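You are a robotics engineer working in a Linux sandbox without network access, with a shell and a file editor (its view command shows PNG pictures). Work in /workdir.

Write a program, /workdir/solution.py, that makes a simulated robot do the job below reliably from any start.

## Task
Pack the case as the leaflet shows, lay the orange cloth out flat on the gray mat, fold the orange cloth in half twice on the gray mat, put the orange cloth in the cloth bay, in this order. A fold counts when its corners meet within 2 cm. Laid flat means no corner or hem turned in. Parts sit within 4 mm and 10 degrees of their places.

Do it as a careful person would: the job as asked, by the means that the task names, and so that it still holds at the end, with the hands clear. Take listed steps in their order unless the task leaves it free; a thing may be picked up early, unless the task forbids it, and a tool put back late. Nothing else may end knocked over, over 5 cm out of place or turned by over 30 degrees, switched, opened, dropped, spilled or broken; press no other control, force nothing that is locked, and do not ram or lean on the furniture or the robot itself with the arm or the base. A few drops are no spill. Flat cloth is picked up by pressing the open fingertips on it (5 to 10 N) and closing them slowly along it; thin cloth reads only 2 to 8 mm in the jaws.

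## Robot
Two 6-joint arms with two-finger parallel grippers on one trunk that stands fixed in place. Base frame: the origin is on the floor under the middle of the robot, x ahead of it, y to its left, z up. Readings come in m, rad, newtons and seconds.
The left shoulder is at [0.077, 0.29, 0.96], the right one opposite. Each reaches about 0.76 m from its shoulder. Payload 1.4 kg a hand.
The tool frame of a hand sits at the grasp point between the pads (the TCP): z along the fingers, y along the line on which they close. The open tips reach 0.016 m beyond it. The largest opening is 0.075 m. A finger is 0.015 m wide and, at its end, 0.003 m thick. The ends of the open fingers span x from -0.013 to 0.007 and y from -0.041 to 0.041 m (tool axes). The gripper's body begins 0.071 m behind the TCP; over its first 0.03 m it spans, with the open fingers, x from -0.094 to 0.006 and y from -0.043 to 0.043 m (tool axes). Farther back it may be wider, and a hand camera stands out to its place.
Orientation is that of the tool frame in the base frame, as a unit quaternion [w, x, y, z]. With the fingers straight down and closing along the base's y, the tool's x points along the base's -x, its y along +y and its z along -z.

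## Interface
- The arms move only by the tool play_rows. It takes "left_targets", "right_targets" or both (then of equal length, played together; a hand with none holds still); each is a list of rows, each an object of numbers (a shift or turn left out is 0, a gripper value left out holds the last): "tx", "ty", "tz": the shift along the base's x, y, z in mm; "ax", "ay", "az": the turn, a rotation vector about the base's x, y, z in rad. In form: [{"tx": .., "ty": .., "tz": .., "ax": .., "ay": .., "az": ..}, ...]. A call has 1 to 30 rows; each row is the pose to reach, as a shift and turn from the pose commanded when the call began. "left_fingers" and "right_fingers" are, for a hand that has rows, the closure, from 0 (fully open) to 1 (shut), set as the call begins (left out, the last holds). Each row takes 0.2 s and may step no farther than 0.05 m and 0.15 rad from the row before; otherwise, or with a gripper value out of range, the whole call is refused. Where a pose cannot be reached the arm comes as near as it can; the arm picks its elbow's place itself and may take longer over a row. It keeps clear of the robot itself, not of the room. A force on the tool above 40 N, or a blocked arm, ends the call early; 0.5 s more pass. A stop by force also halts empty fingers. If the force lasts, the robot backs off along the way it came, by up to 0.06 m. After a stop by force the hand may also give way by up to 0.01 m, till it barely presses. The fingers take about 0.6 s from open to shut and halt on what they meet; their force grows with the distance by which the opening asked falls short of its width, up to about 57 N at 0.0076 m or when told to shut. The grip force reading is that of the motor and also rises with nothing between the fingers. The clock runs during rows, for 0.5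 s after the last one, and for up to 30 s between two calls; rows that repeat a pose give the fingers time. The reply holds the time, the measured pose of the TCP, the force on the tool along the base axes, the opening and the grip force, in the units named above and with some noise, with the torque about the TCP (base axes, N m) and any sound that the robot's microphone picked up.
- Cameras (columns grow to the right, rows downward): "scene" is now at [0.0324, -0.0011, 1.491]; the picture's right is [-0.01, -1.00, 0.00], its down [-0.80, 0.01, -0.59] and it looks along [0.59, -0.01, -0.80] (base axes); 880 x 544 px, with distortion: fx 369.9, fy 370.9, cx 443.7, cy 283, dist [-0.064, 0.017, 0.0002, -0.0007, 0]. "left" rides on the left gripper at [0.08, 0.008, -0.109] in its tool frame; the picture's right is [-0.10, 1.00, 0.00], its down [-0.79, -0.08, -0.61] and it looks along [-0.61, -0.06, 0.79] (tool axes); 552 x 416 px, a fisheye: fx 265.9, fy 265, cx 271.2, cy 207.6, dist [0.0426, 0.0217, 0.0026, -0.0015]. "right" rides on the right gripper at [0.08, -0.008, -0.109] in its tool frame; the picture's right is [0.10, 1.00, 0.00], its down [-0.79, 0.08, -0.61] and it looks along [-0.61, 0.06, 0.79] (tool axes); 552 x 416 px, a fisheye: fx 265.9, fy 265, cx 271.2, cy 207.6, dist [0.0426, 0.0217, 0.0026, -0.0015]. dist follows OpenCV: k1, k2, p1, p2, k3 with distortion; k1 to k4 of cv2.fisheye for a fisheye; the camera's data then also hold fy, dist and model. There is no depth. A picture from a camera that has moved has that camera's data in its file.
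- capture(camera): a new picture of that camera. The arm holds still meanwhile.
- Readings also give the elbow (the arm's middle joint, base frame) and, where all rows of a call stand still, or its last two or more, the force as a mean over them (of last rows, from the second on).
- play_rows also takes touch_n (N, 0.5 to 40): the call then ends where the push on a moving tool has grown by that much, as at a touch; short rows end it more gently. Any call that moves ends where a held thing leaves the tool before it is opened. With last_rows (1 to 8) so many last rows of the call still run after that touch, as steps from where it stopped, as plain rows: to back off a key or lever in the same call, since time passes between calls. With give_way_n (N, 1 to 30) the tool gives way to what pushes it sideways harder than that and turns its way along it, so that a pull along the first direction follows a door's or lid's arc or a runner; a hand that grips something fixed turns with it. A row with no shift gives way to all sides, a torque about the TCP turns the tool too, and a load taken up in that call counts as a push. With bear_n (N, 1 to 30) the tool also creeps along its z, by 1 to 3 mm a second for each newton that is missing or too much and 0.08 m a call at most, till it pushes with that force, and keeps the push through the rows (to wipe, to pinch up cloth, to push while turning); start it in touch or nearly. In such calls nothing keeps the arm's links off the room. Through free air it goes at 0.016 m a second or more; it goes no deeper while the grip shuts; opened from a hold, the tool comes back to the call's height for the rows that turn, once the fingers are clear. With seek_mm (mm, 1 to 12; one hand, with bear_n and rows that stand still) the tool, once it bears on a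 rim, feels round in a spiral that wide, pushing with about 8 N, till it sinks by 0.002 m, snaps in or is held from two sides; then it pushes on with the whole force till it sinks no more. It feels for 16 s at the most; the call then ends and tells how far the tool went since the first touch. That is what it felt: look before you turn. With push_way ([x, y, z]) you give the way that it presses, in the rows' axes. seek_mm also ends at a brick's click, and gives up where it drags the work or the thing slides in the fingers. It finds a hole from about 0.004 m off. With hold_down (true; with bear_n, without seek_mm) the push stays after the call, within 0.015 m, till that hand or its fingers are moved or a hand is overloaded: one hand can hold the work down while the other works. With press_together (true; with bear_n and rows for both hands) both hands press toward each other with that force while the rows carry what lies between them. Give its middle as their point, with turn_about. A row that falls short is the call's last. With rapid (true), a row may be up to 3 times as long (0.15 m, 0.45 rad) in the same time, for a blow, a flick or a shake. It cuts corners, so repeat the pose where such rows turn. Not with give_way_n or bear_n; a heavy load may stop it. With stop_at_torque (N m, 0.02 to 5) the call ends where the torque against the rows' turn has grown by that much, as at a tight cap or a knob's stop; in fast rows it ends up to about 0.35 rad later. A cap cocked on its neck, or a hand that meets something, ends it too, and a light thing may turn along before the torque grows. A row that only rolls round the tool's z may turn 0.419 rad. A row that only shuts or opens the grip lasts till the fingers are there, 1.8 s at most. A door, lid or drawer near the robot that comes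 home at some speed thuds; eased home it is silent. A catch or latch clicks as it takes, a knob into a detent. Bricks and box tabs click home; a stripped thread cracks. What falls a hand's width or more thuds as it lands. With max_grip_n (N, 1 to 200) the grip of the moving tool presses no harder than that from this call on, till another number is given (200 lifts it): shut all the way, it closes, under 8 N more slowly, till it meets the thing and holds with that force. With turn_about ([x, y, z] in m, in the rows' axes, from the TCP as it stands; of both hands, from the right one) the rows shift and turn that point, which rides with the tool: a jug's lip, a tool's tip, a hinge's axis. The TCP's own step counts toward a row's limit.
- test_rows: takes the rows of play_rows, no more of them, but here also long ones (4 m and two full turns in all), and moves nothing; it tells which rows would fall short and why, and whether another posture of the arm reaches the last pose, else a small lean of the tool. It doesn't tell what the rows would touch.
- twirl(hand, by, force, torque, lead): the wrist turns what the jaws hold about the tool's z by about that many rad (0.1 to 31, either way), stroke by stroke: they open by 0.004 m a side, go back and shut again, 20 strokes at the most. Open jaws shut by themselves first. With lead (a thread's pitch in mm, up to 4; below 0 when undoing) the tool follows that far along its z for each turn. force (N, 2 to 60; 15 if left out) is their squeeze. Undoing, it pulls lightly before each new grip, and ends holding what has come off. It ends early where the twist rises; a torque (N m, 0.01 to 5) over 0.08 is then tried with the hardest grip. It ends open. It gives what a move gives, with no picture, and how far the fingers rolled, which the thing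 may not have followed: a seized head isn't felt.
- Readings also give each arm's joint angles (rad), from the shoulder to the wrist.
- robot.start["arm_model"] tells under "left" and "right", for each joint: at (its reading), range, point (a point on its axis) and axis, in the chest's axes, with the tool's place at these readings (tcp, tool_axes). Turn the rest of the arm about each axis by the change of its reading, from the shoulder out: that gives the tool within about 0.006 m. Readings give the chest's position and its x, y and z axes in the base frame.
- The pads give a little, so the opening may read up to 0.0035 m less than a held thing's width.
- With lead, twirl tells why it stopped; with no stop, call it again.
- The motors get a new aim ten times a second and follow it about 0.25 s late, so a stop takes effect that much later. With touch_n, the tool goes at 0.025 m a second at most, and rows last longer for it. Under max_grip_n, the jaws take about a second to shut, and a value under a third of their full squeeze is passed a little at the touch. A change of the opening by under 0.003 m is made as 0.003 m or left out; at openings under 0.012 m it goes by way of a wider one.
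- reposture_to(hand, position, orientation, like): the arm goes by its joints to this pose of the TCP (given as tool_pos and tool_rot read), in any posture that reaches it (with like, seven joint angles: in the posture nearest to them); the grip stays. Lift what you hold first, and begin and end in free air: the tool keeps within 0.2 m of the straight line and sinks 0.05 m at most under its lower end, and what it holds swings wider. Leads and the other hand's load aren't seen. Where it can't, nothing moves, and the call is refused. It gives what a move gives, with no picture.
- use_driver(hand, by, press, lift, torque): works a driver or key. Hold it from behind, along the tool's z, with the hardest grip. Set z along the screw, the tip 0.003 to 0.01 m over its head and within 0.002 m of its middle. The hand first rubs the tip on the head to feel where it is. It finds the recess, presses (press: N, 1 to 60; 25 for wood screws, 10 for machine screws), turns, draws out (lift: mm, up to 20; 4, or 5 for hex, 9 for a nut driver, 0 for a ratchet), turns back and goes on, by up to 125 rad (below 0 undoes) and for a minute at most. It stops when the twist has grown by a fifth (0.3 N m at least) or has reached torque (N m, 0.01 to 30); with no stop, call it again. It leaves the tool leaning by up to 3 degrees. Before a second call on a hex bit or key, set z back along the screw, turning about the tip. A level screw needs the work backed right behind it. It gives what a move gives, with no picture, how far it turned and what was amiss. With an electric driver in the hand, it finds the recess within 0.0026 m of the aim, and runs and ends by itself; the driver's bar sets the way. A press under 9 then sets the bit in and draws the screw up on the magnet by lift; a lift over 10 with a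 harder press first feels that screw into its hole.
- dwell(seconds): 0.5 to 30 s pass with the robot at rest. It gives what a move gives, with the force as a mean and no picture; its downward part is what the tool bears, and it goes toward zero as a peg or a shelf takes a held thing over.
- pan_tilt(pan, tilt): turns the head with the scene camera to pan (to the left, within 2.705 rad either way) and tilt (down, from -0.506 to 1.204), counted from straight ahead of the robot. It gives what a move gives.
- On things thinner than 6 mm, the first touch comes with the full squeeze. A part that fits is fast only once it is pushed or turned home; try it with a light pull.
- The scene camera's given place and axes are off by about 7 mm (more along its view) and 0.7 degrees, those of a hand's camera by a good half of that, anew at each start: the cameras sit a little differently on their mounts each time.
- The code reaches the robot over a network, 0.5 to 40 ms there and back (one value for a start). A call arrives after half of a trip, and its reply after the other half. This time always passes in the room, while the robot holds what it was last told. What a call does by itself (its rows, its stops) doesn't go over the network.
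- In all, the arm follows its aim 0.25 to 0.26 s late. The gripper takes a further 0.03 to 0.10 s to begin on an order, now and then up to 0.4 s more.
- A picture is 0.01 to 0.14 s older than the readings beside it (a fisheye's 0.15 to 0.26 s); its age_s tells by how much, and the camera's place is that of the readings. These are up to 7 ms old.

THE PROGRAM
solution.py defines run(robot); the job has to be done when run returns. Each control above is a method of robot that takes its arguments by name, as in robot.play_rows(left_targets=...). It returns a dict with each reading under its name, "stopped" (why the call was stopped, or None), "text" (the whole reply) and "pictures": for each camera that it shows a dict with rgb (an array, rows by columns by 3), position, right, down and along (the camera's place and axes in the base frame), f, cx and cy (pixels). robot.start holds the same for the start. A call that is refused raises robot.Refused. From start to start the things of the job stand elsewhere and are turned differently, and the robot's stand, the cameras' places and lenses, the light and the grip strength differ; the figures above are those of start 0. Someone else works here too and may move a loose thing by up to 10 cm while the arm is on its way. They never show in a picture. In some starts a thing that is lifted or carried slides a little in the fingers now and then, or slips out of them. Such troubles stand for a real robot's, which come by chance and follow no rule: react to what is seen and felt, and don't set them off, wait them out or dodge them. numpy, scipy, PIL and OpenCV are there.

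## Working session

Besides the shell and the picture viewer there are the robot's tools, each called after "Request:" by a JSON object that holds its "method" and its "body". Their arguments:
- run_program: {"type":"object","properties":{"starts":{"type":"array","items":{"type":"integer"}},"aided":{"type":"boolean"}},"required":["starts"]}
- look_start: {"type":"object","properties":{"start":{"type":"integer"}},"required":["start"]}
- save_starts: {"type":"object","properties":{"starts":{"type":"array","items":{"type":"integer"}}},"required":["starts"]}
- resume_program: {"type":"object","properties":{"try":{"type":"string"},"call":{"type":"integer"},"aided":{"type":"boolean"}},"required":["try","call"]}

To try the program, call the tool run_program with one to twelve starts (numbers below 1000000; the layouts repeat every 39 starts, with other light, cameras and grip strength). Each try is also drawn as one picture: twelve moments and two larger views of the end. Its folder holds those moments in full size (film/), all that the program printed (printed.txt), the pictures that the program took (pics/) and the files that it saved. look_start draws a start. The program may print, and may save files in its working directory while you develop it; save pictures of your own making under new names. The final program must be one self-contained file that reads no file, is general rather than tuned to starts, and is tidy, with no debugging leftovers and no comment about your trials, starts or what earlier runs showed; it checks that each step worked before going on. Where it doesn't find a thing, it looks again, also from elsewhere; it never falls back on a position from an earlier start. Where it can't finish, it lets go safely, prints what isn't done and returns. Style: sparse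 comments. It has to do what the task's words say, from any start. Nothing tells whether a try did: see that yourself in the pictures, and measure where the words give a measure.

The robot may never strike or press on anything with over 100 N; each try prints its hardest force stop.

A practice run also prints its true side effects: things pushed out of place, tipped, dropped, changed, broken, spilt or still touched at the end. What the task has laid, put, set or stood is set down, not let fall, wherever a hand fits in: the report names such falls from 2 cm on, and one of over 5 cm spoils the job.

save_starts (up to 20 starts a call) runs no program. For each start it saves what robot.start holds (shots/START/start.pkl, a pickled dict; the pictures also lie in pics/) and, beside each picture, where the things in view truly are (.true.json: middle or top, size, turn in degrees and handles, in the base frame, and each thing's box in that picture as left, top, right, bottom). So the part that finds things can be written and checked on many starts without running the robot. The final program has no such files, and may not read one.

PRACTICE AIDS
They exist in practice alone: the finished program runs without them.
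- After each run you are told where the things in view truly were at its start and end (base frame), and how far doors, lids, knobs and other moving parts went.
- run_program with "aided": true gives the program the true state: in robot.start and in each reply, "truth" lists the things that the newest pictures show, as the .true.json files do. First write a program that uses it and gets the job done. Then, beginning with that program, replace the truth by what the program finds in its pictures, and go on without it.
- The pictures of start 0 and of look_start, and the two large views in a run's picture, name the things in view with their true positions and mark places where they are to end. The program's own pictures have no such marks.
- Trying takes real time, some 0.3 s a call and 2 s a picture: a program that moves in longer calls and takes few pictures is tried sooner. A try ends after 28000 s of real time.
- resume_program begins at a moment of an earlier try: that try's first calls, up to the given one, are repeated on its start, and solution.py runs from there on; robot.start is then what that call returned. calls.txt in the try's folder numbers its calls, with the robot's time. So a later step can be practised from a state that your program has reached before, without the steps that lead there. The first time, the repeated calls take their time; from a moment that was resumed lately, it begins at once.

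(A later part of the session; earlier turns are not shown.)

```bash
cd /workdir && ls && wc -l src/*.py devtail.py && cat src/f_plan.py
```

```text
__pycache__
dev.py
devtail.py
last.sh
mk.sh
pics
py.sh
runs
sheet.py
shots
solution.py
src
start0
truth.py
v
  210 src/a_geom.py
  260 src/b_edges.py
  402 src/c_arm.py
  131 src/d_parts.py
  168 src/e_find.py
  148 src/f_plan.py
  340 src/g_pack.py
   42 devtail.py
 1701 total


PAD = vec(-0.002, 0.0, 0.009)
# A finger along tool z, from its root to its tip: z, how far it spans toward -x, its thickness.
FINGER_SIZE = np.array([[-0.078, -0.050, -0.012, TIP], [-0.094, -0.065, -0.030, -0.008], [0.028, 0.023, 0.0076, 0.003]])
CLEAR_Z = 0.86


def outside(*gaps):
    gaps = np.array(gaps)
    return np.linalg.norm(np.maximum(gaps, 0), axis=0) + np.minimum(gaps.max(0), 0)


def hand_gap(points, width):
    """Distances of points in the tool's frame from the fingers, the gripper's body, the wrist and the camera."""
    x, y, z = points.T
    span, thickness = (np.interp(z, FINGER_SIZE[0], size) for size in FINGER_SIZE[1:])
    out = np.abs(y) - width / 2
    return np.min([outside(0.75 * (span - x), x - 0.006, -out, 0.9 * (out - thickness), z - TIP, -0.078 - z),
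                   outside(-0.094 - x, x - 0.006, np.abs(y) - 0.05, z + 0.068, -0.135 - z),
                   outside(np.hypot(x + 0.044, y) - 0.04, z + 0.1, -0.26 - z),
                   np.sqrt((x - np.clip(x, 0, 0.086)) ** 2 + y ** 2 + (z + 0.116) ** 2) - 0.018], 0)


def hand_outline(width):
    """Points of the hand that could touch a floor, in the tool's frame."""
    z = np.linspace(-0.078, TIP, 12)
    span, thickness = (np.interp(z, FINGER_SIZE[0], size) for size in FINGER_SIZE[1:])
    fingers = [np.c_[x, side * (width / 2 + out), z] for x in (span, 0 * z + 0.006) for side in (-1, 1)
               for out in (0 * z, thickness)]
    camera = [(0.086 + 0.017 * np.sin(a), y, 0.017 * np.cos(a) - 0.116) for a in (0, 0.8, 1.6) for y in (-0.02, 0.02)]
    return np.vstack(fingers + [camera, list(itertools.product((-0.094,), (-0.04, 0.04), (-0.07, -0.135)))])


class Room:
    """What the hand has to keep clear of."""

    def __init__(self, site, bodies=()):
        self.site = site
        y, z = np.mgrid[-0.39:0.5:0.015, 0:0.27:0.015].reshape(2, -1)
        keep = (y > -0.13) | ((y < -0.16) & (z < 0.13))
        leaflet_and_shirt = np.c_[np.where(y > -0.13, 0.18 + 0.36 * z, 0.2 + 0.5 * z), y, TABLE_Z + z][keep]
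        pegs = [ring_edge(top, PEG_RADIUS, ANY, 12)[:, :3] for top in (TALL_PEG, SHORT_PEG)]
        stand = np.vstack([np.mgrid[0.04:0.166:0.0125, -0.44:0.441:0.011, 0.863:0.864].reshape(3, -1).T,
                           np.mgrid[0.165:0.166, -0.44:0.441:0.011, 0.815:0.86:0.012].reshape(3, -1).T])
        self.points = np.vstack([apply(site.poses["case"], np.vstack([leaflet_and_shirt, *pegs])), stand, *bodies])

    def clearance(self, T, width, near=None):
        """How far the hand at this pose stays from things, and how far above its least height over the floor."""
        points = self.points if near is None else near
        outline = hand_outline(width)
        low = apply(T, outline) - (0.0025 + 0.04 * np.maximum(-outline[:, 2:], 0)) * UP
        low = low[low[:, 2] < RIM_Z + 0.01]
        around = low + 0.003 * np.array([[[1, 1, 0]], [[1, -1, 0]], [[-1, 1, 0]], [[-1, -1, 0]]])
        return (np.min(hand_gap(apply(inverse(T), points), width), initial=0.05),
                np.min(low[:, 2] - self.site.floor(around), initial=0.01))

    def around(self, point, reach=0.2):
        return self.points[np.linalg.norm(self.points - point, axis=1) < reach]


def lifted(T, width, load=None, z=CLEAR_Z):
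    """The pose straight above at which the hand and its load (points in the tool's frame) stay over this height."""
    points = hand_outline(width) if load is None else np.vstack([hand_outline(width), load])
    return shifted(T, max(0.0, z - apply(T, points)[:, 2].min()) * UP)


class Grasp:
    """A way to hold a part: the tool's pose in the part's frame."""

    def __init__(self, point, axes, width, cost=0.0):
        self.T, self.width, self.cost = pose(point, axes) @ pose(-PAD), width, cost
        self.opening = min(width + 0.02, OPEN)
        self.letting_go = min(width + 0.012, OPEN)


def plain_grasps(shape):
    ways = [(0.0, 2 * shape.radius, 0.0)] + isinstance(shape, Block) * [(np.pi / 2, 2 * shape.half[0], 3.0)]
    return [Grasp(height * UP, facing_down(yaw, lean), width, cost + 0.3 * k + 0.5 * (lean < 0))
            for yaw, width, cost in ways for k, height in enumerate(shape.holds)
            for lean in (0, 0.15, 0.3, 0.42, 0.55, -0.15, -0.3, -0.42, -0.55)]


def turning_grasps(shape, T):
    """Grasps of a part that is off its foot, to carry it level or, by a quarter turn, to right it."""
    up = T[2, :3]
    if isinstance(shape, Block):
        points, width, yaws = np.outer((0.015, 0.021), UP), 2 * shape.half[0], (-np.pi / 2, np.pi / 2)
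    else:
        bearing = np.arctan2(up[1], up[0])
        points, width, yaws = np.outer(shape.holds, UP), 2 * shape.radius, (bearing, bearing + np.pi)
    return [Grasp(point + back * up, facing_down(yaw, lean), width, 100 * back)
            for point in points for back in (0.0, 0.003, 0.005) for yaw in yaws
            for lean in np.arange(-np.pi, np.pi, np.pi / 24)]


class Planner:
    """Chooses the grasp and the tool's poses for carrying a part from one pose to one of several others."""

    def __init__(self, arm, room):
        self.arm, self.room, self.barred = arm, room, []

    def _ranked(self, poses, width, load, steepest):
        ranked, near = [], {}
        for T, cost in poses:
            tilt = np.arccos(min(-T[2, 2], 1.0))
            if tilt > steepest or any(norm(gap(T, other)) < 0.01 for other in self.barred):
                continue
            cell = tuple(T[:2, 3] // 0.05)
            if cell not in near:
                near[cell] = self.room.around(T[:3, 3], 0.25)
            aside, above = self.room.clearance(T, width, near[cell])
            if aside > 0.002 and above > -0.0005:
                facing = unit(self.arm.base[:2] - T[:2, 3]) @ unit(T[:2, 0])
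                ranked.append([cost + 3 * tilt ** 2 + 8 * max(0.0, 1 - aside / 0.018) ** 2 + 0.3 * (1 - facing),
                               T, lifted(T, width, load)])
        return sorted(ranked, key=lambda entry: entry[0])

    def _reached(self, ranked, limit):
        best = (limit, None)
        for cost, T, high in ranked:
            if cost >= best[0]:
                break
            ease = self.arm.ease(T)
            ease = min(ease, self.arm.ease(high)) if ease > 0 else ease
            if ease > 0:
                best = min(best, (cost + 3 * max(0.0, 1 - ease / 0.3) ** 2, T), key=lambda entry: entry[0])
        return best

    def carry(self, shape, grasps, sources, goals, steepest=0.7):
        """The cheapest (cost, grasp, tool pose to pick, tool pose to place), or None. Goals come with a cost each."""
        options = []
        for grasp in grasps:
            load = apply(inverse(grasp.T), shape.hull[::5])
            picks = self._ranked([(T @ grasp.T, 0.0) for T in sources], grasp.opening, load, steepest)
            places = picks and self._ranked([(T @ grasp.T, cost) for T, cost in goals], grasp.letting_go, load, steepest)
            if places:
                options.append((grasp.cost + picks[0][0] + places[0][0], grasp, picks, places))
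        best = (np.inf, None)
        for least, grasp, picks, places in sorted(options, key=lambda option: option[0]):
            if least >= best[0]:
                break
            pick_cost, pick = self._reached(picks, best[0] - least + picks[0][0])
            if pick is not None:
                place_cost, place = self._reached(places, best[0] - grasp.cost - pick_cost)
                if place is not None:
                    best = (grasp.cost + pick_cost + place_cost, grasp, pick, place)
        return best if best[1] else None
```

```bash
cd /workdir && cat src/g_pack.py && cat /tmp/plan.py /tmp/exp.py
```

```text
POCKET_DEPTH = 0.018
# The leaflet's steps: part, its place in the case, its turn there, the height at which it starts to go in.
LEAFLET = [
    [("splicing roll", (*SHORT_PEG[:2], FOAM_Z), 0.0, SHORT_PEG[2]),
     ("red leader roll", (*TALL_PEG[:2], FOAM_Z), 0.0, TALL_PEG[2]),
     ("splicing block", (*SLOT, FOAM_Z - POCKET_DEPTH), np.pi / 2, FOAM_Z)],
    [("oil bottle", (*POCKETS["oil bottle"][:2], FOAM_Z - POCKET_DEPTH), 0.0, FOAM_Z),
     ("head brush", (*POCKETS["head brush"][:2], FOAM_Z - POCKET_DEPTH), 0.0, FOAM_Z),
     ("green leader roll", (*TALL_PEG[:2], FOAM_Z + 0.016), 0.0, TALL_PEG[2])],
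    [("swab tube", (*POCKETS["swab tube"][:2], FOAM_Z - POCKET_DEPTH), 0.0, FOAM_Z),
     ("cleaner bottle", (*POCKETS["cleaner bottle"][:2], FOAM_Z - POCKET_DEPTH), 0.0, FOAM_Z)]]
SURE, LET_GO = 0.72, 0.002


class Part:
    def __init__(self, name, place, turn, mouth):
        self.name, self.shape, self.place, self.mouth = name, SHAPES[name], pose(place, rot_z(turn)), mouth
        self.T, self.packed = None, False

    @property
    def centre(self):
        return apply(self.T, self.shape.height / 2 * UP)

    @property
    def upright(self):
        return self.T[2, 2] > 0.8

    def body(self, T=None):
        return apply(self.T if T is None else T, self.shape.hull)


class Setback(Exception):
    """An attempt that failed and can be made again."""


class Packer:
    """Packs the parts into the case with the right arm."""

    def __init__(self, rig):
        self.rig, self.arm, self.site = rig, rig.right, rig.site
        self.steps = [[Part(*row) for row in step] for step in LEAFLET]
        self.parts = [part for step in self.steps for part in step]
        self.held, self.load = None, None

    def others(self, part=None):
        return [other for other in self.parts if other is not part and other.T is not None]

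    def goal(self, part):
        return self.site.poses["case"] @ part.place

    def look(self, held=None):
        covers = [part.body()[::4] for part in self.others(held)]
        if held:
            covers.append(apply(self.arm.T, self.load))
        return self.rig.look(self.arm, covers)

    # Finding the parts

    def adopt(self, part, views, spots, floor=SURE):
        """Looks for the part at these spots; takes the best sighting that is sure and not inside another part."""
        taken = [other.centre for other in self.others(part)]
        for sighting in seek(views, self.site, part.shape, spots):
            if sighting.score > floor and all(norm(sighting.centre - centre) > 0.015 for centre in taken):
                part.T, part.packed = sighting.T, False
                log('found', part.name, sighting.centre, 'up', sighting.T[2, 2], sighting.colour, sighting.fit.share)  # DEV
                if isinstance(part.shape, Block):
                    self.find_groove(part, views)
                return True
        return False

    @staticmethod
    def find_groove(part, views):
        flipped = part.T @ pose(part.shape.height * UP, rot([np.pi, 0, 0]))
        this, other = (part.shape.grooved(views, T) for T in (part.T, flipped))
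        if (0.08 if this is None else this) < (0.08 if other is None else other):
            part.T = flipped

    def survey(self, views=None):
        """Finds the parts whose places are not known: beside the case first, then all over the table."""
        near = [(0.06, -0.21, 0.5), (-0.02, -0.25, -0.9), (-0.04, -0.26, 1.2), (-0.06, -0.17, -1.4)]
        wide = [(0.0, -0.02, 0.0), (-0.02, 0.05, 1.0), (0.05, -0.3, -1.4), (0.04, -0.12, 1.4)]
        for stops, spots in (([], table_spots(self.site)), (near, table_spots(self.site)),
                             (wide, table_spots(self.site, (-0.2, 0.26), (-0.41, 0.5)))):
            if stops or views:
                views = list(views or []) if stops is not near else []
                for x, y, yaw in stops:
                    self.travel(self.rig.hover(self.arm, apply(self.site.poses["case"], (x, y, 0.95)), yaw), OPEN)
                    views.append(self.look())
                if stops is wide:
                    self.rig.park([self.arm])
                    self.rig.face(apply(self.site.poses["case"], (0, -0.1, TABLE_Z)))
                    views.append(self.rig.scene())
                for part in self.parts:
                    if part.T is None and not self.sits(part, views):
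                        self.adopt(part, views, spots)
            if all(part.T is not None for part in self.parts):
                return

    def keep_track(self, view, part):
        """Checks that the loose parts near this one are where they were, and follows those that were moved."""
        for other in self.others():
            if not other.packed and norm(other.centre - part.centre) < 0.16:
                colour, sight = (float(v[0]) for v in likeness([view], self.site, other.shape, other.T))
                if sight > 0.6 and colour < 0.1:
                    log('not as before', other.name, colour, sight)  # DEV
                    spots = table_spots(self.site)
                    if not self.adopt(other, [view], spots[np.linalg.norm(spots - other.centre, axis=1) < 0.13]):
                        other.T = None if colour < -0.15 else other.T

    def sits(self, part, views):
        """Whether the views show the part seated at its place."""
        goal = self.goal(part)
        seen = Sighting(views, self.site, part.shape, goal, spread(0.002, 0.04), above=FOAM_Z)
        miss = gap(goal, seen.T)
        log('sits', part.name, miss * 1000, seen.colour, seen.fit.share, seen.sight)  # DEV
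        if seen.score > 0.6 and norm(miss[:3]) < 0.004 and norm(miss[3:5]) < 0.15:
            part.T, part.packed = goal, True
            return True
        return False

    # Moving

    def travel(self, T, opening=None, then=()):
        """Straight up over all the parts, across to above the pose, and down through it and any further poses."""
        arm, rig = self.arm, self.rig
        for height in CLEAR_Z + np.arange(0.0, 0.1, 0.02):
            start, end = (lifted(P, OPEN, self.load, height) for P in (arm.T, T))
            path = rig.line(arm, [start if arm.ease(start) > -0.06 else lifted(arm.T, OPEN, self.load)], 0.025)
            across = rig.swing(arm, end if arm.ease(end) > -0.06 else lifted(T, OPEN, self.load), start=path[-1])
            if all(norm(gap(P, lifted(P, OPEN, self.load, CLEAR_Z - 0.012))) < 1e-6 for P in map(arm.true_at, across)):
                break
        if opening is not None and opening > arm.width and norm(gap(arm.T, start)) > 0.01:
            self.checked(rig.play({arm: path}))
            path = []
        path += across + rig.line(arm, [T, *then], 0.02, across[-1])
        self.checked(rig.play({arm: path + path[-1:]}, opening))

    @staticmethod
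    def checked(stopped):
        if stopped:
            raise Setback(stopped)

    def plan(self, part, barred=(), aside=False):
        """A grasp and the tool's poses to pick and to place: in the case if it can be, else at a better spot."""
        shape, planner = part.shape, Planner(self.arm, Room(self.site, [p.body()[::3] for p in self.others(part)]))
        planner.barred = list(barred)
        spins = [pose(np.zeros(3), rot_z(angle)) for angle in shape.spins]

        def spots(axes):
            return [(T := self.standing(shape, spot, rot_z(yaw) @ axes),
                     cost + 4 * (norm(T[:2, 2]) - T[:2, 2] @ unit(self.arm.base[:2] - T[:2, 3])))
                    for spot, cost in self.free_spots(part) for yaw in np.arange(12) * np.pi / 6]

        if part.upright:
            ways = (shape, plain_grasps(shape), [part.T @ spin for spin in spins])
            home = [(shifted(self.goal(part), LET_GO * UP) @ spin, 0.0) for spin in spins]
            return (not aside and planner.carry(*ways, home)) or planner.carry(*ways, spots(np.eye(3)))
        overturned = part.T[2, 2] < -0.8
        lying = rot(np.cross(vec(0, 1, 0) if overturned else unit(part.T[2, :3] * (1, 1, 0)), UP) * np.pi / 2)
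        ways = (shape, turning_grasps(shape, part.T), [part.T])
        return ((not overturned and planner.carry(*ways, spots(np.eye(3)), 1.0))
                or planner.carry(*ways, spots(lying), 1.0))

    def standing(self, shape, spot, axes):
        T = pose(spot, axes) @ pose(-shape.height / 2 * UP)
        return shifted(T, (spot[2] - apply(T, shape.hull)[:, 2].min()) * UP)

    def free_spots(self, part):
        """A few level places with room around them, each with a cost."""
        spots = table_spots(self.site, (-0.14, 0.13), (-0.36, 0.07))[::7]
        ring = ring_edge(np.zeros(3), 0.045, ANY, 12)[:, :3]
        level = np.abs(self.site.floor(spots[:, None] + ring) - spots[:, 2:]).max(1) < 0.001
        spots = spots[level & (spots[:, 2] < FOAM_Z)]
        room = np.min([np.linalg.norm((spots - other.centre)[:, :2], axis=1) for other in self.others(part)], 0)
        costs = (20 * np.maximum(0.13 - room, 0) + 1.0 * self.site.within("case", spots, CASE_HALF)
                 + 6 * np.abs(np.linalg.norm((spots - self.arm.base)[:, :2], axis=1) - 0.35))
        order = np.argsort(costs + 100 * (room < 0.07))
        return [(spots[k], costs[k]) for k in order[apart(spots[order], 0.06, 3)]]

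    def choose(self, part, aside=False):
        """A plan that the robot itself finds clear of its own body, or None."""
        barred = []
        while len(barred) < 12 and (found := self.plan(part, barred, aside)):
            blocked = [T for T in found[2:] if not self.rig.reachable(
                self.arm, self.rig.swing(self.arm, lifted(T, OPEN)) + [self.arm.joints_for(T)[0]])]
            log('plan', part.name, found[0], [np.r_[T[:3, 3], np.arccos(-T[2, 2]), np.arctan2(-T[1, 0], -T[0, 0])].round(3).tolist() for T in found[2:]], 'blocked', len(blocked))  # DEV
            if not blocked:
                return (part, *found[1:])
            barred += blocked
        return None

    def next_move(self, part):
        """The plan for this part or, where it is hemmed in, for moving a neighbour aside."""
        neighbours = sorted((other for other in self.others(part) if not other.packed),
                            key=lambda other: norm(other.centre - part.centre))
        for candidate in [part] + neighbours[:3]:
            if move := self.choose(candidate, aside=candidate is not part):
                return move
        part.T = None
        raise Setback("no grasp of the %s is in reach" % part.name)

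    def pick(self, part, grasp, pick):
        arm, rig = self.arm, self.rig
        planned, top = part.T, part.body()[:, 2].max()
        for high in (lifted(pick, OPEN), lifted(pick, OPEN, z=top + 0.012)):
            high = shifted(high, (pick[:3, 3] - high[:3, 3]) * (1, 1, 0))
            if high[2, 3] < arm.at[2] and norm(gap(arm.T, high)[:2]) < 0.015 and norm(gap(arm.T, high)[3:]) < 0.1:
                self.checked(rig.move(arm, [high], 0.02, grasp.opening, rest=1))
            else:
                self.travel(high, grasp.opening)
            view = self.look()
            before = [other.T for other in self.parts]
            self.keep_track(view, part)
            if any(other.T is not T for other, T in zip(self.parts, before)):
                raise Setback("a part was moved")
            seen = sight_near([view], self.site, part.shape, part.T)
            log('near', part.name, gap(part.T, seen.T) * 1000, seen.colour, seen.fit.share, seen.sight, view.located)  # DEV
            if seen.score > 0.55:
                part.T = aligned(seen.T, planned, part.shape)
            pick = part.T @ inverse(planned) @ pick
            planned = part.T
        self.checked(rig.move(arm, [shifted(pick, 0.012 * UP)], 0.015))
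        self.settle(lambda: gap(arm.T, pick), 0.0012)
        log('at pick', gap(pick, arm.T) * 1000)  # DEV
        self.held = inverse(arm.T) @ part.T
        self.held[1, 3] -= apply(self.held, apply(grasp.T, PAD))[1]
        rig.hold([arm], 0.0, 2)
        log('grip', arm.width, grasp.width, arm.squeeze, gap(pick, arm.T) * 1000)  # DEV
        if not -0.006 < arm.width - grasp.width < 0.004:
            self.let_go(part, grasp.opening)
            raise Setback("the %s was not gripped" % part.name)
        self.load = apply(self.held, part.shape.hull[::4])

    def settle(self, miss, tolerance, tries=3):
        """Moves the tool by miss() until that is small; the joints' friction lets it stop short."""
        for _ in range(tries):
            step = miss()
            if norm(step[:3]) < tolerance and norm(step[3:]) < 15 * tolerance:
                break
            self.checked(self.rig.move(self.arm, [nudged(self.arm.T, step)], 0.006, rest=1))

    def let_go(self, part, opening):
        self.rig.hold([self.arm], opening, 2)
        self.load, part.T = None, None
        self.rig.move(self.arm, [shifted(self.arm.T, 0.015 * UP)], 0.008, free=False)
        self.rig.move(self.arm, [lifted(self.arm.T, opening)], 0.025)

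    def feel_held(self, part, grasp):
        """Looks at the part in the fingers and learns how it sits there."""
        arm = self.arm
        if arm.width < grasp.width - 0.007:
            raise Setback("the %s slipped out" % part.name)
        view, axes = self.look(part), np.kron(np.eye(2), arm.T[:3, :3])
        tight = axes @ spread((0.0012, 0.0004, 0.0008), (0.01, 0.03, 0.02)) @ axes.T
        loose = axes @ spread((0.005, 0.001, 0.006), (0.02, 0.15, 0.03)) @ axes.T
        T = arm.T @ self.held
        seen = Sighting([view], self.site, part.shape, T, tight)
        slid = Sighting([view], self.site, part.shape, T, loose, search=True)
        log('held', part.name, gap(self.held, inverse(arm.T) @ seen.T) * 1000, seen.colour, seen.fit.share, '|', gap(self.held, inverse(arm.T) @ slid.T) * 1000, slid.colour, slid.fit.share, view.located)  # DEV
        seen = slid if slid.score > seen.score + 0.08 else seen
        if seen.score > 0.5:
            self.held = inverse(arm.T) @ seen.T
            self.load = apply(self.held, part.shape.hull[::4])

    def miss(self, T, shape):
        """The step of the tool that takes the held part to this pose."""
        now = self.arm.T @ self.held
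        return gap(self.arm.T, aligned(T, now, shape) @ inverse(self.held))

    def insert(self, part, grasp, goal):
        arm, rig, shape = self.arm, self.rig, part.shape

        def at(z):
            return shifted(goal, (z - goal[2, 3]) * UP)

        self.travel(at(part.mouth + 0.02) @ inverse(self.held))
        for attempt in range(4):
            for clear in (0.004, 0.003):
                self.feel_held(part, grasp)
                log('miss', self.miss(at(part.mouth + clear), shape) * 1000)  # DEV
                self.settle(lambda: self.miss(at(part.mouth + clear), shape), 0.0005, 4)
            log('before push', self.miss(at(part.mouth), shape) * 1000)  # DEV
            rig.move(arm, [nudged(arm.T, self.miss(at(part.mouth - 0.009), shape))], 0.004, rest=1, free=False)
            short = -self.miss(at(part.mouth - 0.009), shape)[2]
            log('pushed', self.miss(at(part.mouth - 0.009), shape) * 1000, arm.force)  # DEV
            if short > 0.003:
                reply = rig.hold([arm], rows=2, bear_n=6, seek_mm=4, push_way=[0, 0, -1])
                short = -self.miss(at(part.mouth - 0.009), shape)[2]
                log('sought', self.miss(at(part.mouth - 0.009), shape) * 1000, arm.force, reply['text'][:500])  # DEV
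            if short <= 0.003:
                break
            rig.move(arm, [shifted(arm.T, 0.02 * UP)], 0.008, rest=1)
        else:
            raise Setback("the %s does not go in" % part.name)
        rig.move(arm, [shifted(arm.T, self.miss(goal, shape)[2] * UP)], 0.005, rest=1, free=False)
        log('down', self.miss(goal, shape) * 1000, arm.force)  # DEV
        self.let_go(part, grasp.letting_go)
        if not self.sits(part, [self.look()]):
            raise Setback("the %s is not seated" % part.name)

    def set_down(self, part, grasp, T):
        self.travel(shifted(T, 0.02 * UP) @ inverse(self.held))
        self.feel_held(part, grasp)
        self.settle(lambda: self.miss(shifted(T, 0.004 * UP), part.shape), 0.002)
        self.rig.move(self.arm, [nudged(self.arm.T, self.miss(shifted(T, -0.001 * UP), part.shape))], 0.003, rest=1,
                      free=False)
        self.let_go(part, OPEN)
        part.T = T

    def pack(self, part):
        for _ in range(9):
            moving = part
            try:
                if any(other.T is None for other in self.parts):
                    self.survey()
                if part.packed:
                    return
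                if part.T is None:
                    raise Unfinished("the %s was not found" % part.name)
                moving, grasp, pick, place = self.next_move(part)
                self.pick(moving, grasp, pick)
                target = place @ inverse(grasp.T)
                home = norm((target - self.goal(moving))[:3, 3]) < 2 * LET_GO
                (self.insert if home else self.set_down)(moving, grasp, target)
            except Setback as setback:
                log('SETBACK', setback)  # DEV
                if self.load is not None:
                    self.let_go(moving, OPEN)
        if not part.packed:
            raise Unfinished("the %s is not packed" % part.name)


def aligned(T, like, shape):
    """The pose T of a part, spun about its own axis, if it is round, to lie as near as it can to another."""
    if isinstance(shape, Block):
        return T
    own = T[:3, :3].T @ like[:3, :3]
    return T @ pose(np.zeros(3), rot_z(np.arctan2(own[1, 0] - own[0, 1], own[0, 0] + own[1, 1])))
from dev import *
import sys
for s in [int(a) for a in sys.argv[1:]] or STARTS:
    rig,views,d=load_rig(glob.glob(f'runs/*_start{s}/cp_cal.pkl')[-1]); P=Packer(rig)
    P.survey([v for v in views if getattr(v,'located',1)]); print('start',s)
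    for p in P.parts:
        for it in range(3):
            t=time.time(); f=P.plan(p)
            if f is None: print('  NONE',p.name,p.centre); break
            c,g,a,b=f; room=Room(P.site,[o.body()[::3] for o in P.others(p)])
            D=lambda T,w:'(%.2f %.2f) tilt %+.2f yaw %+.1f gap %.0f ease %.2f'%(*T[:2,3],np.arccos(-T[2,2])*-np.sign(T[2,0]),np.arctan2(-T[1,0],-T[0,0]),1000*room.clearance(T,w)[0],P.arm.ease(T))
            if c>2.5 or not p.upright or it or time.time()-t>6: print('  %-17s %.1f %s -> %s  %.0fs'%(p.name,c,D(a,g.opening),D(b,g.letting_go),time.time()-t))
            p.T=b@inverse(g.T)
            if norm((p.T-P.goal(p))[:3,3])<.005: break
        p.T=P.goal(p); p.packed=True
def experiment(robot):
    rig=Rig(robot)
    views=rig.calibrate()
    P=Packer(rig); P.survey([v for v in views if getattr(v,'located',1)])
    for p in P.parts:
        P.pack(p)
    rig.park([rig.right])
    checkpoint('packed',rig)
```

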